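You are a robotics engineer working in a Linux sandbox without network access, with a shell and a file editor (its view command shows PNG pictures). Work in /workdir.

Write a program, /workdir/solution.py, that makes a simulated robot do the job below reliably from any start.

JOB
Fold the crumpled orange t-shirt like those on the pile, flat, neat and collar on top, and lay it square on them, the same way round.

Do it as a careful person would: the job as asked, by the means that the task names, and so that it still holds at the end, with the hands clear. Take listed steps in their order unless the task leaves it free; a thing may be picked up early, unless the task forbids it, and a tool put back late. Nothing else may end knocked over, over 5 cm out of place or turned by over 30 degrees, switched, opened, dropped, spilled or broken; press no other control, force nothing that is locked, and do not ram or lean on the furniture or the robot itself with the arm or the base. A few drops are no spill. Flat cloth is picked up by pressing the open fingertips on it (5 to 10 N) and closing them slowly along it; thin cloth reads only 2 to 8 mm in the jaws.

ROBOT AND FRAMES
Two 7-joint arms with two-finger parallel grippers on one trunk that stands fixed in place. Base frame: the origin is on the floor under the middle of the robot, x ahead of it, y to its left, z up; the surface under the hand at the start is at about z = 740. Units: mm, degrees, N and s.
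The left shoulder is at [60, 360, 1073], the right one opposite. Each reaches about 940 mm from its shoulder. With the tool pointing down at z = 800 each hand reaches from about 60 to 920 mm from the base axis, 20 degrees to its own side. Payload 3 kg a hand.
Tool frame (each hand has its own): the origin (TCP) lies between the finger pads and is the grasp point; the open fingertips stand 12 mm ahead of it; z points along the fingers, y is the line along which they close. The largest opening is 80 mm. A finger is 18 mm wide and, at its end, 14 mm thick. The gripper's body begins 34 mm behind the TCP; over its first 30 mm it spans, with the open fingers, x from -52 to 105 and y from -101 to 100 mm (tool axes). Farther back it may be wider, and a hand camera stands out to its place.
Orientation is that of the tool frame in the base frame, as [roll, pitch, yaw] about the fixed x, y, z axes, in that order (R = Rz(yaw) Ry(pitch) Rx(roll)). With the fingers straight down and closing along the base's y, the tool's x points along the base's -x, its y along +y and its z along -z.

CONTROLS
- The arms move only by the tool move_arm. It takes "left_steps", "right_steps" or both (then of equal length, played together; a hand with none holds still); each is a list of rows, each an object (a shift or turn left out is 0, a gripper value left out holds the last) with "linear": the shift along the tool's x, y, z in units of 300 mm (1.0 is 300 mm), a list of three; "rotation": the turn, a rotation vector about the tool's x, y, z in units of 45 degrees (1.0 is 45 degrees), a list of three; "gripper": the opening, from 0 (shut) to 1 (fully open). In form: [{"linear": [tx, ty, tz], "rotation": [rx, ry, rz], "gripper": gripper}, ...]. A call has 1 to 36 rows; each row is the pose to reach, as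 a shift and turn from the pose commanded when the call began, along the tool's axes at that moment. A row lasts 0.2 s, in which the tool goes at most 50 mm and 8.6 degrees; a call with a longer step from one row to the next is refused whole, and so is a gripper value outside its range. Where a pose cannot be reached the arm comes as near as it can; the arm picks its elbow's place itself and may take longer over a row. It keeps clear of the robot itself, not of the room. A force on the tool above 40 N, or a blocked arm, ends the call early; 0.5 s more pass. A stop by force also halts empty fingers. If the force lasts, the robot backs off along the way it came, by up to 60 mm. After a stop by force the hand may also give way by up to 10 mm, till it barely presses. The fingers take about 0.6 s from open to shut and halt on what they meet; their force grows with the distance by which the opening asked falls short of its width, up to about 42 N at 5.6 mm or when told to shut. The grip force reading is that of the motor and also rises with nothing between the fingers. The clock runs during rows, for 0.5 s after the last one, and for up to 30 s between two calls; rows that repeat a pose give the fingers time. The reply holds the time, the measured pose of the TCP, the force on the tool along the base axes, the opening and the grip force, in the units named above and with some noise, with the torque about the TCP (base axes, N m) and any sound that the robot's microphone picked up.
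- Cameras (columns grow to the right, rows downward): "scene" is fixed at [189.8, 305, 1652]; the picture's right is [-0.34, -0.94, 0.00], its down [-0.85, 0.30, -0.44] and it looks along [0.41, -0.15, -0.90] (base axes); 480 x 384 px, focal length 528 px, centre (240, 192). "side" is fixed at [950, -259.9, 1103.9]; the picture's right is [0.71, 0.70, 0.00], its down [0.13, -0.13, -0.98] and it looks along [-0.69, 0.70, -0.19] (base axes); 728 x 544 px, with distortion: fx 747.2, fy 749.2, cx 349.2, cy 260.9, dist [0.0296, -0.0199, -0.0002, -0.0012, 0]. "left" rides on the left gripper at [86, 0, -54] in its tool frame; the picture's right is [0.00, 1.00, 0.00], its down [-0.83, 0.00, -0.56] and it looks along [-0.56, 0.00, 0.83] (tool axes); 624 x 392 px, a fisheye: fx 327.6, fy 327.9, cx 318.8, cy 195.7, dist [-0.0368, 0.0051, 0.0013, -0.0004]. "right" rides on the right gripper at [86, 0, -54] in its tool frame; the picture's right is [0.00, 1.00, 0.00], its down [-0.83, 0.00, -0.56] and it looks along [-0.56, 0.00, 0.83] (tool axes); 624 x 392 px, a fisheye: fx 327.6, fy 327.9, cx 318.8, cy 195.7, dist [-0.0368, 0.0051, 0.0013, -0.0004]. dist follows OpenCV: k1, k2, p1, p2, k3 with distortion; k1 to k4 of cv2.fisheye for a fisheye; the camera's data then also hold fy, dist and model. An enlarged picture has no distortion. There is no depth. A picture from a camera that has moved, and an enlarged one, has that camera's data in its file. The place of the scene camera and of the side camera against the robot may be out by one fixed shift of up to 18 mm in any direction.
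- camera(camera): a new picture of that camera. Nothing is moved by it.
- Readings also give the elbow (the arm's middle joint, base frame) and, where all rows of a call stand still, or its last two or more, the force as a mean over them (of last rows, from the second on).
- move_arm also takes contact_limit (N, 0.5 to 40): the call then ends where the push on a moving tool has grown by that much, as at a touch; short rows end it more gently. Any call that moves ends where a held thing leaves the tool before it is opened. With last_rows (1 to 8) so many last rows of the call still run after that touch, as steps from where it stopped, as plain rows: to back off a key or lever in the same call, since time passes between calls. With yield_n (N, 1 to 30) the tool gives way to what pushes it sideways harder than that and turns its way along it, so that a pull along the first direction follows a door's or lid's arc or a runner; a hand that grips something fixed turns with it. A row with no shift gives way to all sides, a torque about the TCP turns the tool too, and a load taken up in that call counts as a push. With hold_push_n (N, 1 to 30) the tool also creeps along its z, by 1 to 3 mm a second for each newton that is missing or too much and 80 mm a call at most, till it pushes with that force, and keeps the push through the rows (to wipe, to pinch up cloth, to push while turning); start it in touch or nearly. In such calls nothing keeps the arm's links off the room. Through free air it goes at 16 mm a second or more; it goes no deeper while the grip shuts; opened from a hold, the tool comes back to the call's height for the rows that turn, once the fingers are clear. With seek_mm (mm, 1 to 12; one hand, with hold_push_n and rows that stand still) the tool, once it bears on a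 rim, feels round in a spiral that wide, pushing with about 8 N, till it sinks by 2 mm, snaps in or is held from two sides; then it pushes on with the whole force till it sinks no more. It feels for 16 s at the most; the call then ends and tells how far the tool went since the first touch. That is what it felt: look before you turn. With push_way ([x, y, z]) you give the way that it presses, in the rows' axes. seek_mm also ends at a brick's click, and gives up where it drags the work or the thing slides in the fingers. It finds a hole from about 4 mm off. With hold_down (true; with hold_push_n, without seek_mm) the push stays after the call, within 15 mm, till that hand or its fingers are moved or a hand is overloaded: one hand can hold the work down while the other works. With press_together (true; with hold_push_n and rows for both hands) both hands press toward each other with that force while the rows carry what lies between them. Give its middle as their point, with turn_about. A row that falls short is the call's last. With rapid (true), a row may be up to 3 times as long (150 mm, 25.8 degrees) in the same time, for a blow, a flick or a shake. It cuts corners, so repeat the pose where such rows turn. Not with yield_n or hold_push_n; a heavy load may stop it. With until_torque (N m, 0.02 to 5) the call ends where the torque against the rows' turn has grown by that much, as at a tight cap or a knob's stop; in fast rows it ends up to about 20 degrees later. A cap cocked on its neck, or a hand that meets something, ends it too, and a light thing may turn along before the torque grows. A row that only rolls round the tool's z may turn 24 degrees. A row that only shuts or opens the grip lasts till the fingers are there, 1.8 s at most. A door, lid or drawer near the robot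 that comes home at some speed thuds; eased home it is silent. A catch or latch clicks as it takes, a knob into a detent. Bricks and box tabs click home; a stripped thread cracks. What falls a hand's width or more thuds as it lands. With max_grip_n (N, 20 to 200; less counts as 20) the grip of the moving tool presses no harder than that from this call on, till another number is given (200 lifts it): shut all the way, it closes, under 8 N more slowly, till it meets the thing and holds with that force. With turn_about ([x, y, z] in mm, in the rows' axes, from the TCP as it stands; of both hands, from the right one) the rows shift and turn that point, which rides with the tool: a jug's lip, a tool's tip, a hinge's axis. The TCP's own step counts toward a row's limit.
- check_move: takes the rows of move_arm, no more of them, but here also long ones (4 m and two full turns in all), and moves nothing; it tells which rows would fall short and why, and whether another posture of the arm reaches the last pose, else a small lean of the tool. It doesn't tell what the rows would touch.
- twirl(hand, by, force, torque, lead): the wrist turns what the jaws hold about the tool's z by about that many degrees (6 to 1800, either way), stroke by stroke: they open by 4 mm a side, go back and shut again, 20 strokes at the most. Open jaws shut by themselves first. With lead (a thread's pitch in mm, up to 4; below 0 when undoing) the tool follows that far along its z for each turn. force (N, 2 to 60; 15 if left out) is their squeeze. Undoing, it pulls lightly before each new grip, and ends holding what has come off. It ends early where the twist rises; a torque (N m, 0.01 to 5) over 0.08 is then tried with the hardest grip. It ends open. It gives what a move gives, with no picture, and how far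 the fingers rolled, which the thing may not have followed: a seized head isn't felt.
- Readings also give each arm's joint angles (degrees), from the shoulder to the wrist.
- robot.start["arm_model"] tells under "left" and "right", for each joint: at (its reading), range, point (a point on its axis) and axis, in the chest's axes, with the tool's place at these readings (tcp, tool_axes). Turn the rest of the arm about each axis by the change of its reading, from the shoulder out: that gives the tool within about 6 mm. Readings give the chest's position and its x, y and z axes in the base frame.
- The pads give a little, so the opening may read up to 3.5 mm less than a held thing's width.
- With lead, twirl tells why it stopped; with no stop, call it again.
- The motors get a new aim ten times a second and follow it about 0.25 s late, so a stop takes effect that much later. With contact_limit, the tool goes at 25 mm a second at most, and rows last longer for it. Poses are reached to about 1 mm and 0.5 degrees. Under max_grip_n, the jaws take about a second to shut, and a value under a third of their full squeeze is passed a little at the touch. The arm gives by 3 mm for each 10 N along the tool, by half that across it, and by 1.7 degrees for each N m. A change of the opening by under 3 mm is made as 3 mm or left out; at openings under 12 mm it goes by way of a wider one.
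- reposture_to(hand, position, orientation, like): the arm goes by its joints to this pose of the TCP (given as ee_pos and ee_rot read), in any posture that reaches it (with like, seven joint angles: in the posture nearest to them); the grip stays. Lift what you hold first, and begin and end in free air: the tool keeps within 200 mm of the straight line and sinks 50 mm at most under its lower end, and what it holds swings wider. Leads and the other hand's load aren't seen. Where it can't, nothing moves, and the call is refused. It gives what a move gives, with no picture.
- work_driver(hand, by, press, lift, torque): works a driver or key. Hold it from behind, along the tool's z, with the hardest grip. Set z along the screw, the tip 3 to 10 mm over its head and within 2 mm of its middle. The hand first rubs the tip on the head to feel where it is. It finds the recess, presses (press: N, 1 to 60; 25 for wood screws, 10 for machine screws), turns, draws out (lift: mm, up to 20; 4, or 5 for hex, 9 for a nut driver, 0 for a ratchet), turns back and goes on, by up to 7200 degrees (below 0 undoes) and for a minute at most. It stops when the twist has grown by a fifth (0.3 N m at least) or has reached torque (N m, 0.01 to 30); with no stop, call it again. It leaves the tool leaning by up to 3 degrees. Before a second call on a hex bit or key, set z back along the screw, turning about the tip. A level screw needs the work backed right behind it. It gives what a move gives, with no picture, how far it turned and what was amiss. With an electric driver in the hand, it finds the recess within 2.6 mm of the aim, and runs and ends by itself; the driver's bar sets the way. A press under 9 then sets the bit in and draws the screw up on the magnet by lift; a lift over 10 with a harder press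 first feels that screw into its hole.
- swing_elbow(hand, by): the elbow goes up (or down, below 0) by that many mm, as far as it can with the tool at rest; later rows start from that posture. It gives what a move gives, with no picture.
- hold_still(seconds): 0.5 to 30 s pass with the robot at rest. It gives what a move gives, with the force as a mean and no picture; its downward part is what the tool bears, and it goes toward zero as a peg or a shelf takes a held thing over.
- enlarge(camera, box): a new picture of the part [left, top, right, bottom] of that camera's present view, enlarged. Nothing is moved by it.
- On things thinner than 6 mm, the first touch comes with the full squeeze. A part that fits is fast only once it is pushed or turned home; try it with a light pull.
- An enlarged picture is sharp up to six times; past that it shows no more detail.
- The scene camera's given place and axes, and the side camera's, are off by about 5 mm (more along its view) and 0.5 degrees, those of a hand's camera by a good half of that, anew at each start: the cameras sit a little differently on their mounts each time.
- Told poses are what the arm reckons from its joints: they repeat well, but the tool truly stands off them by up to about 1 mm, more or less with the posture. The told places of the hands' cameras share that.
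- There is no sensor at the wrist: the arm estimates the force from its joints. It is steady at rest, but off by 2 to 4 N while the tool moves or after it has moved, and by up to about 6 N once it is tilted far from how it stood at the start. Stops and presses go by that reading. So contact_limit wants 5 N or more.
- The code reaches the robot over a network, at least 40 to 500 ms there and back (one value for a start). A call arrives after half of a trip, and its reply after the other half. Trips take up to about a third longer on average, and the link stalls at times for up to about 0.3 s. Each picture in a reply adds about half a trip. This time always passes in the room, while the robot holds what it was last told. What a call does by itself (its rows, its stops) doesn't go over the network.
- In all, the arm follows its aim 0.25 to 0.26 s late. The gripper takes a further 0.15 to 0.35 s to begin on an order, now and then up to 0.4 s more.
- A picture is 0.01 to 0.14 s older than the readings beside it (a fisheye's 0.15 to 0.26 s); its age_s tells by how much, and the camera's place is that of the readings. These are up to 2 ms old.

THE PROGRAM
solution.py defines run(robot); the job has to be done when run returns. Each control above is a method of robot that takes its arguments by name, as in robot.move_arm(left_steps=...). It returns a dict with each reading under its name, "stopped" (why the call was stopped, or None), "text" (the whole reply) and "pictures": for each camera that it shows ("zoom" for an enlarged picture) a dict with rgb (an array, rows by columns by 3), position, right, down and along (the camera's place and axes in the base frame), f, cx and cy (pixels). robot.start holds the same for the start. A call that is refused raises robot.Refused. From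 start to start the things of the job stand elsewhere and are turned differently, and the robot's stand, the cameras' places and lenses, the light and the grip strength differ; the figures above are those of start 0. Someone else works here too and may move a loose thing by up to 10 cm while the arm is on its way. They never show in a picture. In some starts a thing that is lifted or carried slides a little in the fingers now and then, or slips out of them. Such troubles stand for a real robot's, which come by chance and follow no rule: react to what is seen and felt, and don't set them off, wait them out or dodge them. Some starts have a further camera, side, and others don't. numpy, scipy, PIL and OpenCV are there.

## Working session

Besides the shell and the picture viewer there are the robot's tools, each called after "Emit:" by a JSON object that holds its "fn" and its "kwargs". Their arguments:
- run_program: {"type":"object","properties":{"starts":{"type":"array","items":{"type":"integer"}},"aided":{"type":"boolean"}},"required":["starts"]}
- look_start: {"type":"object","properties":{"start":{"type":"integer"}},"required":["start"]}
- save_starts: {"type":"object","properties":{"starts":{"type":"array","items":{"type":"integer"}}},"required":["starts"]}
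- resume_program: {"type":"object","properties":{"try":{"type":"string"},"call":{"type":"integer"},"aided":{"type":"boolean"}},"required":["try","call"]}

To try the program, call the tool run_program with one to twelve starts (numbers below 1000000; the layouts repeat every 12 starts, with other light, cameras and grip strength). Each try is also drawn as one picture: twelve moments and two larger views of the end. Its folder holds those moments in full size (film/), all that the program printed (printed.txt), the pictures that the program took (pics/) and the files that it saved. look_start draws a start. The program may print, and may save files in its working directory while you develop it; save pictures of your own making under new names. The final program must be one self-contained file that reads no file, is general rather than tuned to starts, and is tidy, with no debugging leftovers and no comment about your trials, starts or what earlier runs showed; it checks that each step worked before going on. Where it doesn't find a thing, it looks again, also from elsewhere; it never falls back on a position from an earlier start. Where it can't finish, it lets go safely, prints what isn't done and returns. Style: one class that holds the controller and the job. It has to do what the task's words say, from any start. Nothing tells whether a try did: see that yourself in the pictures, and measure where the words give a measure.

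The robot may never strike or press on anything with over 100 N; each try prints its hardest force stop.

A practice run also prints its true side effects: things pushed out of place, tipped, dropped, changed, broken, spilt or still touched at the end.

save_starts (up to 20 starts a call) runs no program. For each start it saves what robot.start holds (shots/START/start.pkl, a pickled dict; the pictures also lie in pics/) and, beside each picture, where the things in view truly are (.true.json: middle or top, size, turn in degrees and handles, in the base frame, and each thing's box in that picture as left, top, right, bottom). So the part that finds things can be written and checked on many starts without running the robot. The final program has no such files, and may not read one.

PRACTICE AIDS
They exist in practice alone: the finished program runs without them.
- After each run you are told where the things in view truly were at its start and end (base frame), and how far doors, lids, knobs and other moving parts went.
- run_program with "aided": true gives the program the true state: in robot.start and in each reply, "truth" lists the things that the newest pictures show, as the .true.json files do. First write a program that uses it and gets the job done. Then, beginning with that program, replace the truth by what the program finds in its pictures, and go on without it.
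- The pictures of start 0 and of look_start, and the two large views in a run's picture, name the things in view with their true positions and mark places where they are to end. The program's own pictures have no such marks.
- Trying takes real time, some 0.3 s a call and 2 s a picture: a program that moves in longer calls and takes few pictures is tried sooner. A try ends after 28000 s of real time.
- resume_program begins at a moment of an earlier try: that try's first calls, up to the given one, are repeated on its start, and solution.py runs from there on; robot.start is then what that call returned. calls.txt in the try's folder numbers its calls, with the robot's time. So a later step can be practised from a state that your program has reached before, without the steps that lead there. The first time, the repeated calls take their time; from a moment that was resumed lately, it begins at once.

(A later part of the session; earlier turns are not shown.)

Emit:
{"fn": "run_program", "kwargs": {"starts": [0,1,2,3,4,5,6,7,8,9,10,11], "aided": true}}

```text
start 0: the program ran to its end; ended at 36 s after 15 calls; force stops 1, the hardest at 40 N; side effects: shirt is still touched; picture: runs/004_start0/film.png
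truly, at the start (base frame, mm): orange t-shirt middle [465.0, 389.0, 768.0], its own corners (two of the hem, then the upper outer ends) [[378.0, 175.0, 745.0], [296.0, 610.0, 742.0], [575.0, 418.0, 745.0], [549.0, 347.0, 741.0]], the middle of its top edge [528.0, 412.0, 779.0], 27% lying open; folded orange t-shirt middle [480.0, -94.0, 769.0], turned -89.0 degrees; folded orange t-shirt middle [486.0, -102.0, 749.0], turned -91.0 degrees
truly, at the end (base frame, mm): orange t-shirt middle [515.0, 357.0, 756.0], its own corners (two of the hem, then the upper outer ends) [[300.0, 106.0, 892.0], [268.0, 532.0, 741.0], [652.0, 596.0, 741.0], [617.0, 117.0, 741.0]], the middle of its top edge [769.0, 370.0, 742.0], 68% lying open; folded orange t-shirt middle [480.0, -94.0, 769.0], turned -89.0 degrees; folded orange t-shirt middle [486.0, -102.0, 749.0], turned -91.0 degrees
 200.0, 752.0]]}
   !! ['stops so far: 1, the hardest at 40 N', 'stopped in row 4 (right hand): the force on the tool passed its limit at 40 N (the readings are from after the stop); the commanded pose is now the measured one']
[shut stopped] t=12.8 real=33 stop=stopped in row 4 (right hand): the force on the tool passed its limit at 40 N (the readings are from after the stop); the commanded pose is now the measured one l: [317.0, 588.4, 752.5] F[0.5, -2.2, 5.6] o29.9 g0.0 r: [362.8, 193.9, 752.0] F[-0.1, -0.7, -0.3] o44.9 g1.4
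   !! ['stops so far: 1, the hardest at 40 N']
[shut] t=18.7 real=93 stop=None l: [316.8, 588.5, 752.9] F[0.8, -1.2, 4.5] o6.3 g19.8 r: [362.7, 193.4, 752.1] F[-0.4, -0.3, 0.5] o3.7 g42.0
   !! ['stops so far: 1, the hardest at 40 N']
[lift] t=24.4 real=162 stop=None l: [756.7, 582.4, 1438.8] F[0.1, -0.4, 0.6] o6.1 g19.4 r: [753.8, 128.0, 1442.4] F[-2.5, 1.0, -2.5] o3.6 g42.4
     [[767.0, 113.0, 1430.0], [756.0, 599.0, 1442.0], [784.0, 618.0, 920.0], [831.0, 135.0, 925.0]] [787.0, 356.0, 817.0] 0.1 1464.0 {'centre': [774.0, 357.0, 1123.0], 'corners': [[834.0, 124.0, 926.0], [840.0, 615.0, 915.0], [757.0, 613.0, 929.0], [747.0, 127.0, 913.0]]}
   !! ['stops so far: 1, the hardest at 40 N']
[laid] t=29.8 real=213 stop=None l: [300.1, 582.9, 894.0] F[0.4, -2.6, 0.2] o5.1 g41.8 r: [299.6, 128.3, 893.8] F[-0.8, 0.5, -0.2] o3.6 g42.0
     [[300.0, 106.0, 892.0], [299.0, 602.0, 889.0], [652.0, 596.0, 741.0], [617.0, 117.0, 741.0]] [769.0, 370.0, 742.0] 0.67 906.0 {'centre': [515.0, 365.0, 767.0], 'corners': [[734.0, 164.0, 756.0], [700.0, 631.0, 751.0], [299.0, 602.0, 889.0], [300.0, 106.0, 892.0]]}
   !! ['stops so far: 1, the hardest at 40 N']
   !! ['stops so far: 1, the hardest at 40 N']
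[up] t=35.7 real=252 stop=None l: [430.5, 454.2, 1288.6] F[-0.2, -2.1, 1.4] o79.9 g0.0 r: [300.1, 128.1, 894.0] F[-1.7, 0.3, -0.4] o3.6 g41.9
     [[300.0, 106.0, 892.0], [268.0, 532.0, 741.0], [652.0, 596.0, 741.0], [617.0, 117.0, 741.0]] [769.0, 370.0, 742.0] 0.68 902.0 {'centre': [515.0, 357.0, 756.0], 'corners': [[735.0, 164.0, 755.0], [700.0, 631.0, 751.0], [268.0, 532.0, 741.0], [300.0, 106.0, 892.0]]}
   truth {'name': 'orange t-shirt', 'centre': [515.0, 357.0, 756.0], 'corners': [[735.0, 164.0, 755.0], [700.0, 631.0, 751.0], [268.0, 532.0, 741.0], [300.0, 106.0, 892.0]], 'top_z': 902.0, 'own_corners': [[300.0, 106.0, 892.0], [268.0, 532.0, 741.0], [652.0, 596.0, 741.0], [617.0, 117.0, 741.0]], 'lies_open': 0.68, 'neck': [769.0, 370.0, 742.0]}

start 1: the program ran to its end; ended at 31 s after 15 calls; force stops 3, the hardest at 51 N; side effects: shirt is still touched; picture: runs/004_start1/film.png
truly, at the start (base frame, mm): orange t-shirt middle [540.0, -131.0, 768.0], its own corners (two of the hem, then the upper outer ends) [[470.0, -351.0, 745.0], [355.0, 77.0, 742.0], [649.0, -94.0, 745.0], [627.0, -167.0, 741.0]], the middle of its top edge [602.0, -103.0, 779.0], 27% lying open; folded orange t-shirt middle [530.0, -544.0, 769.0], turned -89.0 degrees; folded orange t-shirt middle [536.0, -552.0, 749.0], turned -91.0 degrees
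truly, at the end (base frame, mm): orange t-shirt middle [597.0, 92.0, 743.0], its own corners (two of the hem, then the upper outer ends) [[299.0, -169.0, 762.0], [311.0, 298.0, 649.0], [763.0, 336.0, 741.0], [734.0, -203.0, 750.0]], the middle of its top edge [899.0, 95.0, 742.0], 84% lying open
, -334.8, 752.5] F[-1.2, 1.6, 0.6] o39.9 g0.1
   !! ['stops so far: 2, the hardest at 40 N', 'stopped in row 1 (right hand): the force on the tool passed its limit at 40 N (the readings are from after the stop); the commanded pose is now the measured one']
[shut] t=12.1 real=47 stop=stopped in row 1 (right hand): the force on the tool passed its limit at 40 N (the readings are from after the stop); the commanded pose is now the measured one l: [376.4, 55.3, 754.9] F[1.1, 2.0, 1.9] o11.2 g0.0 r: [454.2, -334.8, 752.5] F[-2.0, 0.2, 1.2] o11.9 g0.0
   !! ['stops so far: 2, the hardest at 40 N']
[lift] t=19.1 real=128 stop=None l: [883.5, 308.5, 1438.7] F[1.3, 1.9, -1.6] o5.9 g20.4 r: [882.4, -147.4, 1439.9] F[3.3, 6.4, 3.8] o3.8 g17.4
     [[894.0, -164.0, 1435.0], [888.0, 326.0, 1433.0], [888.0, 338.0, 925.0], [907.0, -175.0, 908.0]] [886.0, 107.0, 814.0] 0.09 1451.0 {'centre': [893.0, 92.0, 1118.0], 'corners': [[926.0, 376.0, 932.0], [913.0, 371.0, 944.0], [875.0, -185.0, 918.0], [901.0, -183.0, 918.0]]}
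   !! ['stops so far: 2, the hardest at 40 N']
[laid] t=26.0 real=201 stop=None l: [299.0, 309.0, 766.3] F[-1.5, 2.0, 0.7] o4.9 g45.0 r: [299.3, -149.1, 766.0] F[0.1, 0.7, 0.0] o3.8 g17.4
     [[299.0, -169.0, 762.0], [296.0, 328.0, 765.0], [763.0, 336.0, 741.0], [734.0, -203.0, 750.0]] [899.0, 95.0, 742.0] 0.85 776.0 {'centre': [596.0, 93.0, 746.0], 'corners': [[810.0, 372.0, 743.0], [296.0, 328.0, 765.0], [299.0, -169.0, 762.0], [757.0, -195.0, 750.0]]}
   !! ['stops so far: 3, the hardest at 51 N', 'stopped in row 1 (left hand): the force on the tool passed its limit at 51 N (the readings are from after the stop); the commanded pose is now the measured one']
   !! ['stops so far: 3, the hardest at 51 N']
[up] t=31.1 real=241 stop=None l: [435.8, 177.8, 1285.1] F[0.0, 1.6, -0.9] o37.8 g0.0 r: [299.7, -149.1, 766.2] F[-0.5, 0.1, 0.3] o3.8 g17.4
     [[299.0, -169.0, 762.0], [309.0, 298.0, 649.0], [763.0, 336.0, 741.0], [734.0, -203.0, 750.0]] [899.0, 95.0, 742.0] 0.84 771.0 {'centre': [597.0, 92.0, 743.0], 'corners': [[810.0, 372.0, 743.0], [312.0, 316.0, 729.0], [299.0, -169.0, 762.0], [757.0, -195.0, 750.0]]}
   truth {'name': 'orange t-shirt', 'centre': [597.0, 92.0, 743.0], 'corners': [[810.0, 372.0, 743.0], [312.0, 316.0, 729.0], [299.0, -169.0, 762.0], [757.0, -195.0, 750.0]], 'top_z': 771.0, 'own_corners': [[299.0, -169.0, 762.0], [311.0, 298.0, 649.0], [763.0, 336.0, 741.0], [734.0, -203.0, 750.0]], 'lies_open': 0.84, 'neck': [899.0, 95.0, 742.0]}

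start 2: the program ran to its end; ended at 37 s after 15 calls; force stops 2, the hardest at 51 N; side effects: shirt is still touched; picture: runs/004_start2/film.png
truly, at the start (base frame, mm): orange t-shirt middle [577.0, 43.0, 768.0], its own corners (two of the hem, then the upper outer ends) [[457.0, -154.0, 745.0], [447.0, 289.0, 742.0], [691.0, 54.0, 745.0], [653.0, -12.0, 741.0]], the middle of its top edge [643.0, 56.0, 779.0], 27% lying open; folded orange t-shirt middle [530.0, -444.0, 769.0], turned -89.0 degrees; folded orange t-shirt middle [536.0, -452.0, 749.0], turned -91.0 degrees
truly, at the end (base frame, mm): orange t-shirt middle [598.0, 89.0, 743.0], its own corners (two of the hem, then the upper outer ends) [[300.0, -168.0, 765.0], [306.0, 297.0, 651.0], [754.0, 337.0, 741.0], [722.0, -156.0, 741.0]], the middle of its top edge [899.0, 98.0, 742.0], 85% lying open; folded orange t-shirt middle [530.0, -444.0, 769.0], turned -89.0 degrees; folded orange t-shirt middle [536.0, -452.0, 749.0], turned -91.0 degrees
e stop); the commanded pose is now the measured one']
[shut stopped] t=11.3 real=34 stop=stopped in row 4 (right hand): the force on the tool passed its limit at 40 N (the readings are from after the stop); the commanded pose is now the measured one l: [462.5, 263.3, 754.4] F[0.7, 1.6, 3.1] o40.0 g0.1 r: [444.9, -134.4, 752.2] F[0.9, -0.2, -1.3] o50.0 g0.0
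   !! ['stops so far: 1, the hardest at 40 N']
[shut] t=17.1 real=88 stop=None l: [462.8, 263.2, 754.4] F[3.2, 2.3, 4.4] o7.0 g16.8 r: [444.7, -134.4, 752.1] F[0.8, -0.4, -1.3] o3.3 g31.1
   !! ['stops so far: 1, the hardest at 40 N']
[lift] t=23.0 real=154 stop=None l: [882.8, 307.4, 1440.2] F[2.0, -0.2, 0.7] o6.7 g15.5 r: [882.8, -148.5, 1440.1] F[-0.9, 2.2, -2.0] o3.3 g30.8
     [[892.0, -166.0, 1435.0], [885.0, 324.0, 1436.0], [917.0, 343.0, 927.0], [932.0, -190.0, 916.0]] [925.0, 109.0, 815.0] 0.1 1453.0 {'centre': [908.0, 92.0, 1121.0], 'corners': [[934.0, -190.0, 925.0], [967.0, 367.0, 925.0], [876.0, 322.0, 1440.0], [900.0, -189.0, 922.0]]}
   !! ['stops so far: 1, the hardest at 40 N']
[laid] t=30.5 real=227 stop=None l: [300.5, 308.1, 766.2] F[1.4, 2.6, 0.0] o5.2 g30.7 r: [299.8, -148.0, 766.1] F[-0.4, -0.6, -1.2] o3.3 g30.8
     [[300.0, -168.0, 765.0], [298.0, 325.0, 767.0], [754.0, 337.0, 741.0], [722.0, -156.0, 741.0]] [899.0, 98.0, 742.0] 0.85 777.0 {'centre': [598.0, 90.0, 745.0], 'corners': [[816.0, -141.0, 755.0], [808.0, 369.0, 743.0], [298.0, 325.0, 767.0], [300.0, -168.0, 765.0]]}
   !! ['stops so far: 2, the hardest at 51 N', 'stopped in row 1 (left hand): the force on the tool passed its limit at 51 N (the readings are from after the stop); the commanded pose is now the measured one']
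   !! ['stops so far: 2, the hardest at 51 N']
[up] t=36.0 real=262 stop=None l: [432.9, 180.6, 1290.0] F[1.9, 3.5, -0.2] o38.5 g0.0 r: [300.0, -147.8, 766.1] F[0.4, -0.1, -1.4] o3.3 g31.2
     [[300.0, -167.0, 765.0], [305.0, 298.0, 651.0], [754.0, 337.0, 741.0], [722.0, -156.0, 741.0]] [899.0, 98.0, 742.0] 0.85 773.0 {'centre': [598.0, 89.0, 743.0], 'corners': [[828.0, -127.0, 749.0], [798.0, 377.0, 741.0], [313.0, 316.0, 730.0], [300.0, -167.0, 765.0]]}
   truth {'name': 'orange t-shirt', 'centre': [598.0, 89.0, 743.0], 'corners': [[828.0, -127.0, 749.0], [798.0, 377.0, 741.0], [310.0, 312.0, 717.0], [300.0, -168.0, 765.0]], 'top_z': 773.0, 'own_corners': [[300.0, -168.0, 765.0], [305.0, 298.0, 651.0], [754.0, 337.0, 741.0], [722.0, -156.0, 741.0]], 'lies_open': 0.85, 'neck': [899.0, 98.0, 742.0]}

start 3: the program ran to its end; ended at 31 s after 15 calls; force stops 1, the hardest at 40 N; side effects: shirt is still touched; picture: runs/004_start3/film.png
truly, at the start (base frame, mm): orange t-shirt middle [669.0, 113.0, 768.0], its own corners (two of the hem, then the upper outer ends) [[592.0, -105.0, 745.0], [490.0, 326.0, 742.0], [778.0, 147.0, 745.0], [755.0, 75.0, 741.0]], the middle of its top edge [730.0, 139.0, 779.0], 27% lying open; folded orange t-shirt middle [630.0, -344.0, 769.0], turned -89.0 degrees; folded orange t-shirt middle [636.0, -352.0, 749.0], turned -91.0 degrees
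truly, at the end (base frame, mm): orange t-shirt middle [602.0, 112.0, 734.0], its own corners (two of the hem, then the upper outer ends) [[301.0, -143.0, 765.0], [393.0, 260.0, 542.0], [735.0, 370.0, 741.0], [739.0, -158.0, 742.0]], the middle of its top edge [887.0, 135.0, 743.0], 75% lying open; folded orange t-shirt middle [636.0, -352.0, 749.0], turned -91.0 degrees; folded orange t-shirt middle [630.0, -344.0, 769.0], turned -89.0 degrees
]}
   !! ['stops so far: 1, the hardest at 40 N', 'stopped in row 4 (right hand): the force on the tool passed its limit at 40 N (the readings are from after the stop); the commanded pose is now the measured one']
[shut stopped] t=9.6 real=28 stop=stopped in row 4 (right hand): the force on the tool passed its limit at 40 N (the readings are from after the stop); the commanded pose is now the measured one l: [511.9, 304.9, 754.5] F[-0.4, -0.3, 0.1] o37.0 g0.0 r: [576.2, -88.0, 752.6] F[-4.7, -0.8, 3.9] o42.0 g0.1
   !! ['stops so far: 1, the hardest at 40 N']
[shut] t=12.0 real=45 stop=None l: [511.9, 304.9, 754.4] F[-0.3, -0.2, 2.3] o5.8 g32.7 r: [576.7, -87.5, 752.7] F[0.0, 1.8, 0.8] o3.6 g34.0
   !! ['stops so far: 1, the hardest at 40 N']
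[lift] t=17.6 real=113 stop=None l: [877.0, 334.7, 1438.9] F[3.3, -2.2, -0.1] o5.5 g32.4 r: [873.8, -120.6, 1441.3] F[-0.5, 0.7, -2.0] o3.4 g34.4
     [[887.0, -138.0, 1435.0], [880.0, 354.0, 1435.0], [902.0, 367.0, 924.0], [908.0, -167.0, 917.0]] [917.0, 134.0, 814.0] 0.1 1455.0 {'centre': [898.0, 118.0, 1120.0], 'corners': [[949.0, 401.0, 922.0], [870.0, 349.0, 1441.0], [876.0, -160.0, 924.0], [909.0, -167.0, 926.0]]}
   !! ['stops so far: 1, the hardest at 40 N']
[laid] t=24.6 real=189 stop=None l: [299.7, 333.0, 774.4] F[-1.7, 1.7, 1.0] o5.3 g31.4 r: [301.0, -121.5, 773.3] F[0.2, 2.7, -0.1] o3.4 g34.1
     [[301.0, -143.0, 765.0], [297.0, 352.0, 773.0], [751.0, 368.0, 741.0], [739.0, -158.0, 742.0]] [888.0, 131.0, 742.0] 0.83 784.0 {'centre': [599.0, 120.0, 744.0], 'corners': [[833.0, -85.0, 745.0], [805.0, 399.0, 744.0], [297.0, 352.0, 773.0], [301.0, -143.0, 765.0]]}
   !! ['stops so far: 1, the hardest at 40 N']
   !! ['stops so far: 1, the hardest at 40 N']
[up] t=30.3 real=243 stop=None l: [430.5, 205.8, 1289.7] F[-1.5, 0.9, -1.4] o79.9 g0.1 r: [301.1, -121.5, 773.3] F[0.2, 2.8, -0.1] o3.4 g33.9
     [[301.0, -143.0, 765.0], [393.0, 260.0, 542.0], [735.0, 370.0, 741.0], [739.0, -158.0, 742.0]] [887.0, 135.0, 743.0] 0.75 781.0 {'centre': [602.0, 112.0, 734.0], 'corners': [[788.0, 403.0, 744.0], [415.0, 327.0, 738.0], [301.0, -143.0, 765.0], [823.0, -94.0, 745.0]]}
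   truth {'name': 'orange t-shirt', 'centre': [602.0, 112.0, 734.0], 'corners': [[788.0, 403.0, 744.0], [415.0, 327.0, 738.0], [301.0, -143.0, 765.0], [823.0, -94.0, 745.0]], 'top_z': 781.0, 'own_corners': [[301.0, -143.0, 765.0], [393.0, 260.0, 542.0], [735.0, 370.0, 741.0], [739.0, -158.0, 742.0]], 'lies_open': 0.75, 'neck': [887.0, 135.0, 743.0]}

start 4: the program ran to its end; ended at 31 s after 15 calls; force stops 1, the hardest at 40 N; side effects: shirt is still touched; picture: runs/004_start4/film.png
truly, at the start (base frame, mm): orange t-shirt middle [631.0, 66.0, 768.0], its own corners (two of the hem, then the upper outer ends) [[534.0, -143.0, 745.0], [473.0, 295.0, 742.0], [742.0, 90.0, 745.0], [713.0, 20.0, 741.0]], the middle of its top edge [694.0, 87.0, 779.0], 27% lying open; folded orange t-shirt middle [630.0, -394.0, 769.0], turned -89.0 degrees; folded orange t-shirt middle [636.0, -402.0, 749.0], turned -91.0 degrees
truly, at the end (base frame, mm): orange t-shirt middle [597.0, 79.0, 732.0], its own corners (two of the hem, then the upper outer ends) [[299.0, -168.0, 763.0], [390.0, 238.0, 536.0], [729.0, 333.0, 741.0], [740.0, -194.0, 749.0]], the middle of its top edge [885.0, 101.0, 744.0], 75% lying open; folded orange t-shirt middle [636.0, -402.0, 749.0], turned -91.0 degrees; folded orange t-shirt middle [630.0, -394.0, 769.0], turned -89.0 degrees
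0]]}
   !! ['stops so far: 1, the hardest at 40 N', 'stopped in row 3 (right hand): the force on the tool passed its limit at 40 N (the readings are from after the stop); the commanded pose is now the measured one']
[shut stopped] t=8.1 real=27 stop=stopped in row 3 (right hand): the force on the tool passed its limit at 40 N (the readings are from after the stop); the commanded pose is now the measured one l: [491.9, 272.6, 754.2] F[0.1, -0.8, 2.4] o59.8 g0.1 r: [519.5, -124.8, 752.2] F[2.4, -1.4, 1.2] o60.1 g0.0
   !! ['stops so far: 1, the hardest at 40 N']
[shut] t=13.6 real=82 stop=None l: [491.7, 272.6, 754.2] F[0.0, 0.1, 3.5] o6.9 g13.8 r: [519.5, -124.9, 752.2] F[2.7, -0.6, -1.4] o3.6 g26.0
   !! ['stops so far: 1, the hardest at 40 N']
[lift] t=19.1 real=147 stop=None l: [884.7, 305.9, 1438.6] F[2.8, 1.1, 1.4] o6.5 g13.5 r: [882.2, -146.9, 1439.8] F[2.9, -2.4, -2.3] o3.6 g25.8
     [[894.0, -163.0, 1435.0], [888.0, 325.0, 1434.0], [924.0, 352.0, 927.0], [937.0, -187.0, 916.0]] [923.0, 111.0, 812.0] 0.1 1452.0 {'centre': [907.0, 92.0, 1118.0], 'corners': [[979.0, 352.0, 923.0], [897.0, 346.0, 936.0], [905.0, -188.0, 919.0], [940.0, -188.0, 924.0]]}
   !! ['stops so far: 1, the hardest at 40 N']
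[laid] t=25.9 real=218 stop=None l: [299.7, 308.6, 767.1] F[-0.3, -2.1, 0.9] o5.2 g26.0 r: [299.9, -147.9, 766.0] F[2.9, -1.2, 0.0] o3.6 g26.4
     [[300.0, -168.0, 763.0], [297.0, 329.0, 767.0], [749.0, 331.0, 741.0], [740.0, -194.0, 749.0]] [891.0, 95.0, 742.0] 0.83 777.0 {'centre': [596.0, 88.0, 743.0], 'corners': [[808.0, -153.0, 745.0], [803.0, 365.0, 743.0], [297.0, 329.0, 767.0], [300.0, -168.0, 763.0]]}
   !! ['stops so far: 1, the hardest at 40 N']
   !! ['stops so far: 1, the hardest at 40 N']
[up] t=31.2 real=255 stop=None l: [430.7, 179.2, 1289.1] F[-0.6, -1.5, -0.5] o79.6 g0.0 r: [299.8, -147.8, 766.3] F[2.8, -2.4, -0.6] o3.6 g25.5
     [[300.0, -168.0, 763.0], [390.0, 237.0, 536.0], [729.0, 333.0, 741.0], [740.0, -194.0, 749.0]] [885.0, 101.0, 744.0] 0.75 774.0 {'centre': [597.0, 79.0, 732.0], 'corners': [[824.0, 320.0, 742.0], [414.0, 299.0, 733.0], [300.0, -168.0, 763.0], [749.0, -211.0, 761.0]]}
   truth {'name': 'orange t-shirt', 'centre': [597.0, 79.0, 732.0], 'corners': [[824.0, 320.0, 742.0], [414.0, 299.0, 733.0], [299.0, -168.0, 763.0], [749.0, -211.0, 761.0]], 'top_z': 774.0, 'own_corners': [[299.0, -168.0, 763.0], [390.0, 237.0, 536.0], [729.0, 333.0, 741.0], [740.0, -194.0, 749.0]], 'lies_open': 0.75, 'neck': [885.0, 101.0, 744.0]}

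start 5: the program ran to its end; ended at 30 s after 15 calls; force stops 1, the hardest at 40 N; side effects: shirt is still touched; picture: runs/004_start5/film.png
truly, at the start (base frame, mm): orange t-shirt middle [676.0, -54.0, 768.0], its own corners (two of the hem, then the upper outer ends) [[558.0, -252.0, 745.0], [540.0, 191.0, 742.0], [790.0, -42.0, 745.0], [753.0, -109.0, 741.0]], the middle of its top edge [741.0, -41.0, 780.0], 27% lying open; folded orange t-shirt middle [630.0, -494.0, 769.0], turned -89.0 degrees; folded orange t-shirt middle [636.0, -502.0, 749.0], turned -91.0 degrees
truly, at the end (base frame, mm): orange t-shirt middle [595.0, 80.0, 731.0], its own corners (two of the hem, then the upper outer ends) [[299.0, -167.0, 756.0], [392.0, 236.0, 537.0], [731.0, 334.0, 741.0], [708.0, -190.0, 741.0]], the middle of its top edge [889.0, 97.0, 745.0], 75% lying open
 785.0]]}
   !! ['stops so far: 1, the hardest at 40 N', 'stopped in row 5 (right hand): the force on the tool passed its limit at 40 N (the readings are from after the stop); the commanded pose is now the measured one']
[shut stopped] t=10.6 real=40 stop=stopped in row 5 (right hand): the force on the tool passed its limit at 40 N (the readings are from after the stop); the commanded pose is now the measured one l: [557.1, 165.9, 755.0] F[2.3, 0.2, 1.2] o20.4 g0.1 r: [546.2, -232.7, 752.0] F[-0.3, 1.1, 0.4] o17.7 g0.1
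   !! ['stops so far: 1, the hardest at 40 N']
[shut] t=12.4 real=61 stop=None l: [557.4, 165.7, 755.0] F[-0.2, 0.7, 3.0] o5.1 g43.0 r: [546.1, -232.6, 752.1] F[-0.3, 1.4, -0.1] o3.3 g36.5
   !! ['stops so far: 1, the hardest at 40 N']
[lift] t=18.1 real=132 stop=None l: [884.1, 306.8, 1438.6] F[1.0, 2.9, -6.7] o4.8 g43.4 r: [881.7, -148.6, 1439.8] F[-1.4, 2.0, -0.2] o3.3 g36.8
     [[897.0, -164.0, 1436.0], [888.0, 323.0, 1435.0], [911.0, 344.0, 929.0], [924.0, -172.0, 912.0]] [914.0, 111.0, 817.0] 0.1 1453.0 {'centre': [904.0, 94.0, 1122.0], 'corners': [[954.0, 382.0, 929.0], [925.0, 366.0, 958.0], [891.0, -176.0, 918.0], [916.0, -180.0, 921.0]]}
   !! ['stops so far: 1, the hardest at 40 N']
[laid] t=25.0 real=204 stop=None l: [299.8, 308.0, 766.6] F[3.4, 0.1, 0.9] o4.2 g42.5 r: [299.4, -148.9, 765.8] F[0.1, 1.8, 1.2] o3.3 g36.5
     [[299.0, -168.0, 756.0], [297.0, 325.0, 765.0], [749.0, 333.0, 741.0], [708.0, -190.0, 741.0]] [894.0, 92.0, 742.0] 0.83 776.0 {'centre': [594.0, 89.0, 743.0], 'corners': [[824.0, -127.0, 753.0], [804.0, 363.0, 743.0], [293.0, 324.0, 752.0], [299.0, -168.0, 756.0]]}
   !! ['stops so far: 1, the hardest at 40 N']
   !! ['stops so far: 1, the hardest at 40 N']
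[up] t=30.2 real=240 stop=None l: [430.7, 179.8, 1289.5] F[-1.3, -0.9, -0.2] o80.1 g0.0 r: [299.6, -148.6, 766.0] F[0.7, 0.7, 1.0] o3.3 g36.6
     [[299.0, -168.0, 756.0], [392.0, 236.0, 537.0], [731.0, 334.0, 741.0], [708.0, -190.0, 741.0]] [889.0, 97.0, 745.0] 0.75 774.0 {'centre': [595.0, 80.0, 731.0], 'corners': [[784.0, 367.0, 742.0], [414.0, 300.0, 733.0], [299.0, -168.0, 756.0], [814.0, -135.0, 750.0]]}
   truth {'name': 'orange t-shirt', 'centre': [595.0, 80.0, 731.0], 'corners': [[825.0, 317.0, 744.0], [414.0, 300.0, 733.0], [298.0, -167.0, 756.0], [814.0, -135.0, 750.0]], 'top_z': 774.0, 'own_corners': [[298.0, -167.0, 756.0], [392.0, 236.0, 537.0], [731.0, 334.0, 741.0], [708.0, -190.0, 741.0]], 'lies_open': 0.75, 'neck': [889.0, 97.0, 745.0]}

start 6: the program ran to its end; ended at 34 s after 15 calls; force stops 1, the hardest at 40 N; side effects: shirt is still touched; picture: runs/004_start6/film.png
truly, at the start (base frame, mm): orange t-shirt middle [645.0, -80.0, 768.0], its own corners (two of the hem, then the upper outer ends) [[530.0, -280.0, 745.0], [509.0, 162.0, 742.0], [759.0, -66.0, 745.0], [723.0, -133.0, 741.0]], the middle of its top edge [711.0, -66.0, 779.0], 26% lying open; folded orange t-shirt middle [630.0, -494.0, 769.0], turned -89.0 degrees; folded orange t-shirt middle [636.0, -502.0, 749.0], turned -91.0 degrees
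truly, at the end (base frame, mm): orange t-shirt middle [596.0, 81.0, 732.0], its own corners (two of the hem, then the upper outer ends) [[299.0, -170.0, 759.0], [384.0, 237.0, 540.0], [735.0, 341.0, 741.0], [724.0, -200.0, 742.0]], the middle of its top edge [893.0, 101.0, 748.0], 76% lying open
  !! ['stops so far: 1, the hardest at 40 N', 'stopped in row 5 (right hand): the force on the tool passed its limit at 40 N (the readings are from after the stop); the commanded pose is now the measured one']
[shut stopped] t=10.6 real=34 stop=stopped in row 5 (right hand): the force on the tool passed its limit at 40 N (the readings are from after the stop); the commanded pose is now the measured one l: [525.2, 136.7, 754.4] F[-0.1, -0.7, 3.0] o20.3 g0.1 r: [517.5, -260.2, 752.6] F[2.3, -2.3, 0.0] o17.4 g0.0
   !! ['stops so far: 1, the hardest at 40 N']
[shut] t=16.2 real=81 stop=None l: [526.1, 137.0, 754.2] F[-1.6, -2.2, 3.2] o6.5 g21.6 r: [518.0, -259.9, 752.7] F[0.5, -1.9, -0.9] o3.6 g34.4
   !! ['stops so far: 1, the hardest at 40 N']
[lift] t=22.3 real=157 stop=None l: [885.9, 308.3, 1438.4] F[-0.6, -2.3, 2.7] o6.0 g20.3 r: [880.7, -147.4, 1441.0] F[1.7, -2.2, -0.1] o3.4 g33.6
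     [[895.0, -165.0, 1435.0], [890.0, 328.0, 1434.0], [890.0, 338.0, 926.0], [908.0, -190.0, 912.0]] [883.0, 105.0, 816.0] 0.09 1454.0 {'centre': [892.0, 90.0, 1120.0], 'corners': [[938.0, 374.0, 924.0], [884.0, 339.0, 943.0], [876.0, -185.0, 920.0], [908.0, -190.0, 912.0]]}
   !! ['stops so far: 1, the hardest at 40 N']
[laid] t=29.1 real=233 stop=None l: [301.5, 308.9, 766.4] F[-1.2, -1.1, 0.3] o4.9 g41.7 r: [300.2, -148.5, 765.6] F[3.7, 0.3, -1.0] o3.4 g33.6
     [[299.0, -170.0, 758.0], [299.0, 330.0, 766.0], [752.0, 340.0, 741.0], [724.0, -200.0, 742.0]] [898.0, 96.0, 742.0] 0.84 777.0 {'centre': [595.0, 90.0, 742.0], 'corners': [[796.0, -165.0, 753.0], [797.0, 378.0, 742.0], [299.0, 330.0, 766.0], [299.0, -170.0, 758.0]]}
   !! ['stops so far: 1, the hardest at 40 N']
   !! ['stops so far: 1, the hardest at 40 N']
[up] t=34.1 real=275 stop=None l: [431.5, 180.9, 1290.3] F[-3.4, -1.0, 0.1] o80.1 g0.1 r: [300.2, -148.2, 765.9] F[2.1, -0.2, -1.4] o3.4 g33.2
     [[299.0, -170.0, 759.0], [385.0, 237.0, 540.0], [735.0, 341.0, 741.0], [724.0, -200.0, 742.0]] [893.0, 101.0, 748.0] 0.76 777.0 {'centre': [596.0, 81.0, 732.0], 'corners': [[786.0, 372.0, 743.0], [415.0, 300.0, 736.0], [299.0, -170.0, 759.0], [748.0, -207.0, 747.0]]}
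   truth {'name': 'orange t-shirt', 'centre': [596.0, 81.0, 732.0], 'corners': [[786.0, 372.0, 743.0], [415.0, 300.0, 736.0], [300.0, -170.0, 758.0], [748.0, -207.0, 747.0]], 'top_z': 777.0, 'own_corners': [[300.0, -170.0, 758.0], [385.0, 237.0, 540.0], [735.0, 341.0, 741.0], [724.0, -200.0, 742.0]], 'lies_open': 0.76, 'neck': [893.0, 101.0, 748.0]}

start 7: the program ran to its end; ended at 40 s after 15 calls; force stops 2, the hardest at 45 N; side effects: shirt is still touched; picture: runs/004_start7/film.png
truly, at the start (base frame, mm): orange t-shirt middle [528.0, 51.0, 768.0], its own corners (two of the hem, then the upper outer ends) [[512.0, -179.0, 745.0], [301.0, 210.0, 742.0], [625.0, 113.0, 745.0], [621.0, 37.0, 741.0]], the middle of its top edge [581.0, 93.0, 779.0], 27% lying open; folded orange t-shirt middle [480.0, -394.0, 769.0], turned -89.0 degrees; folded orange t-shirt middle [486.0, -402.0, 749.0], turned -91.0 degrees
truly, at the end (base frame, mm): orange t-shirt middle [597.0, 92.0, 747.0], its own corners (two of the hem, then the upper outer ends) [[301.0, -168.0, 764.0], [253.0, 309.0, 709.0], [781.0, 366.0, 747.0], [723.0, -182.0, 743.0]], the middle of its top edge [893.0, 105.0, 742.0], 84% lying open; folded orange t-shirt middle [480.0, -394.0, 769.0], turned -89.0 degrees; folded orange t-shirt middle [486.0, -402.0, 749.0], turned -91.0 degrees
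the stop); the commanded pose is now the measured one']
[shut stopped] t=12.8 real=30 stop=stopped in row 4 (right hand): the force on the tool passed its limit at 40 N (the readings are from after the stop); the commanded pose is now the measured one l: [326.8, 195.1, 754.4] F[1.0, 0.5, 1.6] o40.0 g0.1 r: [492.8, -166.6, 752.4] F[0.4, 0.9, -1.9] o41.4 g0.0
   !! ['stops so far: 1, the hardest at 40 N']
[shut] t=18.7 real=78 stop=None l: [326.8, 194.6, 754.5] F[0.9, 0.2, 2.0] o6.6 g15.6 r: [493.0, -167.0, 752.4] F[0.4, 1.2, -1.8] o4.2 g7.3
   !! ['stops so far: 1, the hardest at 40 N']
[lift] t=25.8 real=165 stop=None l: [884.9, 304.8, 1438.2] F[-1.4, 0.6, -1.0] o6.2 g14.2 r: [882.7, -149.3, 1440.1] F[0.1, 1.8, -1.5] o4.2 g6.9
     [[893.0, -167.0, 1435.0], [889.0, 324.0, 1435.0], [950.0, 300.0, 927.0], [925.0, -165.0, 909.0]] [893.0, 112.0, 812.0] 0.09 1450.0 {'centre': [897.0, 92.0, 1118.0], 'corners': [[962.0, 327.0, 946.0], [877.0, 330.0, 893.0], [861.0, -150.0, 897.0], [922.0, -175.0, 918.0]]}
   !! ['stops so far: 1, the hardest at 40 N']
[laid] t=33.8 real=254 stop=None l: [299.7, 308.0, 766.3] F[1.1, -1.3, -0.6] o5.3 g24.1 r: [300.9, -148.6, 767.0] F[-0.1, 2.2, -0.7] o4.0 g6.8
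     [[301.0, -168.0, 764.0], [298.0, 327.0, 766.0], [781.0, 366.0, 747.0], [723.0, -182.0, 743.0]] [893.0, 105.0, 742.0] 0.81 787.0 {'centre': [597.0, 93.0, 747.0], 'corners': [[831.0, -126.0, 750.0], [822.0, 333.0, 744.0], [298.0, 327.0, 766.0], [301.0, -168.0, 764.0]]}
   !! ['stops so far: 2, the hardest at 45 N', 'stopped in row 1 (left hand): the force on the tool passed its limit at 45 N (the readings are from after the stop); the commanded pose is now the measured one']
   !! ['stops so far: 2, the hardest at 45 N']
[up] t=39.1 real=295 stop=None l: [434.0, 177.6, 1288.5] F[0.9, -0.1, -0.5] o51.7 g0.0 r: [300.9, -148.6, 766.9] F[1.7, 1.7, -1.0] o4.0 g7.8
     [[301.0, -168.0, 764.0], [253.0, 309.0, 709.0], [781.0, 366.0, 747.0], [723.0, -182.0, 743.0]] [893.0, 105.0, 742.0] 0.84 786.0 {'centre': [597.0, 92.0, 747.0], 'corners': [[840.0, -116.0, 751.0], [822.0, 333.0, 744.0], [253.0, 309.0, 709.0], [301.0, -168.0, 764.0]]}
   truth {'name': 'orange t-shirt', 'centre': [597.0, 92.0, 747.0], 'corners': [[840.0, -116.0, 751.0], [822.0, 333.0, 744.0], [253.0, 309.0, 709.0], [301.0, -168.0, 764.0]], 'top_z': 786.0, 'own_corners': [[301.0, -168.0, 764.0], [253.0, 309.0, 709.0], [781.0, 366.0, 747.0], [723.0, -182.0, 743.0]], 'lies_open': 0.84, 'neck': [893.0, 105.0, 742.0]}

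start 8: the program ran to its end; ended at 32 s after 15 calls; force stops 1, the hardest at 40 N; side effects: shirt is still touched; picture: runs/004_start8/film.png
truly, at the start (base frame, mm): orange t-shirt middle [671.0, 204.0, 768.0], its own corners (two of the hem, then the upper outer ends) [[588.0, -11.0, 745.0], [500.0, 423.0, 742.0], [782.0, 234.0, 745.0], [756.0, 163.0, 741.0]], the middle of its top edge [734.0, 228.0, 779.0], 26% lying open; folded orange t-shirt middle [630.0, -244.0, 769.0], turned -89.0 degrees; folded orange t-shirt middle [636.0, -252.0, 749.0], turned -91.0 degrees
truly, at the end (base frame, mm): orange t-shirt middle [584.0, 208.0, 735.0], its own corners (two of the hem, then the upper outer ends) [[299.0, -44.0, 802.0], [371.0, 331.0, 532.0], [715.0, 469.0, 741.0], [731.0, -65.0, 754.0]], the middle of its top edge [865.0, 236.0, 745.0], 72% lying open; folded orange t-shirt middle [630.0, -244.0, 769.0], turned -89.0 degrees; folded orange t-shirt middle [636.0, -252.0, 749.0], turned -91.0 degrees
 [526.0, 14.0, 752.0]]}
   !! ['stops so far: 1, the hardest at 40 N', 'stopped in row 4 (right hand): the force on the tool passed its limit at 40 N (the readings are from after the stop); the commanded pose is now the measured one']
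[shut stopped] t=11.4 real=27 stop=stopped in row 4 (right hand): the force on the tool passed its limit at 40 N (the readings are from after the stop); the commanded pose is now the measured one l: [520.6, 401.7, 753.6] F[-0.5, 1.1, -0.4] o40.0 g0.3 r: [573.5, 7.3, 752.9] F[1.3, -0.5, 0.2] o59.5 g2.4
   !! ['stops so far: 1, the hardest at 40 N']
[shut] t=13.9 real=44 stop=None l: [521.0, 401.6, 753.7] F[-0.2, 0.8, 0.7] o6.0 g32.0 r: [573.0, 7.0, 752.7] F[0.9, -1.3, 0.8] o3.9 g32.4
   !! ['stops so far: 1, the hardest at 40 N']
[lift] t=19.3 real=109 stop=None l: [843.3, 434.2, 1436.8] F[2.2, -3.1, -0.3] o5.7 g32.0 r: [839.5, -22.8, 1438.8] F[4.6, -1.0, 0.0] o3.6 g32.1
     [[856.0, -37.0, 1430.0], [843.0, 452.0, 1436.0], [858.0, 452.0, 918.0], [898.0, -45.0, 916.0]] [884.0, 224.0, 812.0] 0.1 1456.0 {'centre': [861.0, 214.0, 1118.0], 'corners': [[894.0, -54.0, 925.0], [896.0, 492.0, 908.0], [873.0, 488.0, 946.0], [869.0, -60.0, 924.0]]}
   !! ['stops so far: 1, the hardest at 40 N']
[laid] t=25.5 real=172 stop=None l: [300.2, 433.2, 809.8] F[-0.6, 0.4, -0.5] o5.2 g32.2 r: [299.8, -22.0, 809.2] F[1.9, -0.1, 0.1] o3.6 g32.1
     [[299.0, -43.0, 802.0], [296.0, 451.0, 804.0], [741.0, 467.0, 741.0], [731.0, -65.0, 754.0]] [874.0, 229.0, 743.0] 0.79 820.0 {'centre': [585.0, 222.0, 750.0], 'corners': [[750.0, -50.0, 759.0], [788.0, 504.0, 741.0], [296.0, 451.0, 804.0], [299.0, -43.0, 802.0]]}
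   !! ['stops so far: 1, the hardest at 40 N']
   !! ['stops so far: 1, the hardest at 40 N']
[up] t=31.2 real=222 stop=None l: [432.3, 305.1, 1289.4] F[-1.3, 2.7, -1.5] o80.1 g0.0 r: [299.7, -22.4, 809.3] F[1.5, -0.6, 0.1] o3.6 g32.0
     [[299.0, -44.0, 802.0], [372.0, 330.0, 532.0], [715.0, 469.0, 741.0], [731.0, -65.0, 754.0]] [865.0, 236.0, 745.0] 0.72 814.0 {'centre': [584.0, 208.0, 735.0], 'corners': [[766.0, 503.0, 742.0], [413.0, 416.0, 733.0], [299.0, -44.0, 802.0], [741.0, -58.0, 755.0]]}
   truth {'name': 'orange t-shirt', 'centre': [584.0, 208.0, 735.0], 'corners': [[766.0, 503.0, 742.0], [413.0, 416.0, 733.0], [299.0, -44.0, 802.0], [741.0, -58.0, 755.0]], 'top_z': 814.0, 'own_corners': [[299.0, -44.0, 802.0], [371.0, 331.0, 532.0], [715.0, 469.0, 741.0], [731.0, -65.0, 754.0]], 'lies_open': 0.72, 'neck': [865.0, 236.0, 745.0]}

start 9: the program ran to its end; ended at 33 s after 15 calls; force stops 2, the hardest at 43 N; side effects: shirt is still touched; picture: runs/004_start9/film.png
truly, at the start (base frame, mm): orange t-shirt middle [533.0, 46.0, 768.0], its own corners (two of the hem, then the upper outer ends) [[505.0, -183.0, 745.0], [314.0, 216.0, 742.0], [633.0, 102.0, 745.0], [626.0, 27.0, 741.0]], the middle of its top edge [588.0, 85.0, 779.0], 27% lying open; folded orange t-shirt middle [480.0, -394.0, 769.0], turned -89.0 degrees; folded orange t-shirt middle [486.0, -402.0, 749.0], turned -91.0 degrees
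truly, at the end (base frame, mm): orange t-shirt middle [598.0, 91.0, 746.0], its own corners (two of the hem, then the upper outer ends) [[299.0, -167.0, 759.0], [253.0, 306.0, 712.0], [764.0, 328.0, 741.0], [720.0, -171.0, 741.0]], the middle of its top edge [882.0, 100.0, 742.0], 84% lying open; folded orange t-shirt middle [480.0, -394.0, 769.0], turned -89.0 degrees; folded orange t-shirt middle [486.0, -402.0, 749.0], turned -91.0 degrees
; the commanded pose is now the measured one']
[shut stopped] t=12.6 real=45 stop=stopped in row 5 (right hand): the force on the tool passed its limit at 40 N (the readings are from after the stop); the commanded pose is now the measured one l: [339.7, 200.7, 754.5] F[-1.6, -1.4, 2.5] o18.5 g0.3 r: [485.4, -170.6, 752.2] F[-1.6, 0.7, 2.0] o19.7 g0.1
   !! ['stops so far: 1, the hardest at 40 N']
[shut] t=14.6 real=66 stop=None l: [339.8, 200.8, 754.6] F[-1.8, -0.7, 1.4] o7.0 g14.5 r: [485.3, -170.8, 752.2] F[-0.8, 0.0, 0.9] o3.6 g20.7
   !! ['stops so far: 1, the hardest at 40 N']
[lift] t=20.9 real=139 stop=None l: [882.9, 308.1, 1439.7] F[-0.8, -2.2, -0.7] o6.5 g14.1 r: [883.5, -147.2, 1440.2] F[-1.0, 4.5, 0.7] o3.6 g20.7
     [[898.0, -162.0, 1436.0], [886.0, 327.0, 1435.0], [932.0, 361.0, 929.0], [952.0, -167.0, 916.0]] [925.0, 112.0, 815.0] 0.1 1453.0 {'centre': [908.0, 94.0, 1120.0], 'corners': [[948.0, -177.0, 925.0], [971.0, 342.0, 937.0], [905.0, 368.0, 940.0], [888.0, -157.0, 1438.0]]}
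   !! ['stops so far: 1, the hardest at 40 N']
[laid] t=27.6 real=210 stop=None l: [300.4, 307.9, 765.9] F[1.2, -1.4, 0.0] o5.8 g12.7 r: [300.4, -148.5, 766.6] F[0.5, -1.7, 2.0] o3.6 g21.0
     [[300.0, -168.0, 759.0], [298.0, 327.0, 766.0], [764.0, 328.0, 741.0], [720.0, -171.0, 741.0]] [882.0, 100.0, 742.0] 0.82 776.0 {'centre': [599.0, 92.0, 747.0], 'corners': [[836.0, -120.0, 748.0], [812.0, 365.0, 744.0], [298.0, 327.0, 766.0], [300.0, -168.0, 759.0]]}
   !! ['stops so far: 2, the hardest at 43 N', 'stopped in row 1 (left hand): the force on the tool passed its limit at 43 N (the readings are from after the stop); the commanded pose is now the measured one']
   !! ['stops so far: 2, the hardest at 43 N']
[up] t=32.8 real=246 stop=None l: [436.4, 179.2, 1284.6] F[-0.2, -1.0, -1.0] o46.3 g0.1 r: [299.9, -147.9, 767.3] F[-0.2, -0.4, 1.6] o3.6 g21.5
     [[299.0, -167.0, 759.0], [253.0, 306.0, 712.0], [764.0, 328.0, 741.0], [720.0, -171.0, 741.0]] [882.0, 100.0, 742.0] 0.84 775.0 {'centre': [598.0, 91.0, 746.0], 'corners': [[845.0, -111.0, 749.0], [804.0, 373.0, 741.0], [253.0, 306.0, 712.0], [299.0, -167.0, 759.0]]}
   truth {'name': 'orange t-shirt', 'centre': [598.0, 91.0, 746.0], 'corners': [[845.0, -111.0, 749.0], [804.0, 373.0, 741.0], [253.0, 306.0, 712.0], [299.0, -167.0, 759.0]], 'top_z': 775.0, 'own_corners': [[299.0, -167.0, 759.0], [253.0, 306.0, 712.0], [764.0, 328.0, 741.0], [720.0, -171.0, 741.0]], 'lies_open': 0.84, 'neck': [882.0, 100.0, 742.0]}

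start 10: the program ran to its end; ended at 31 s after 15 calls; force stops 1, the hardest at 40 N; side effects: shirt is still touched; picture: runs/004_start10/film.png
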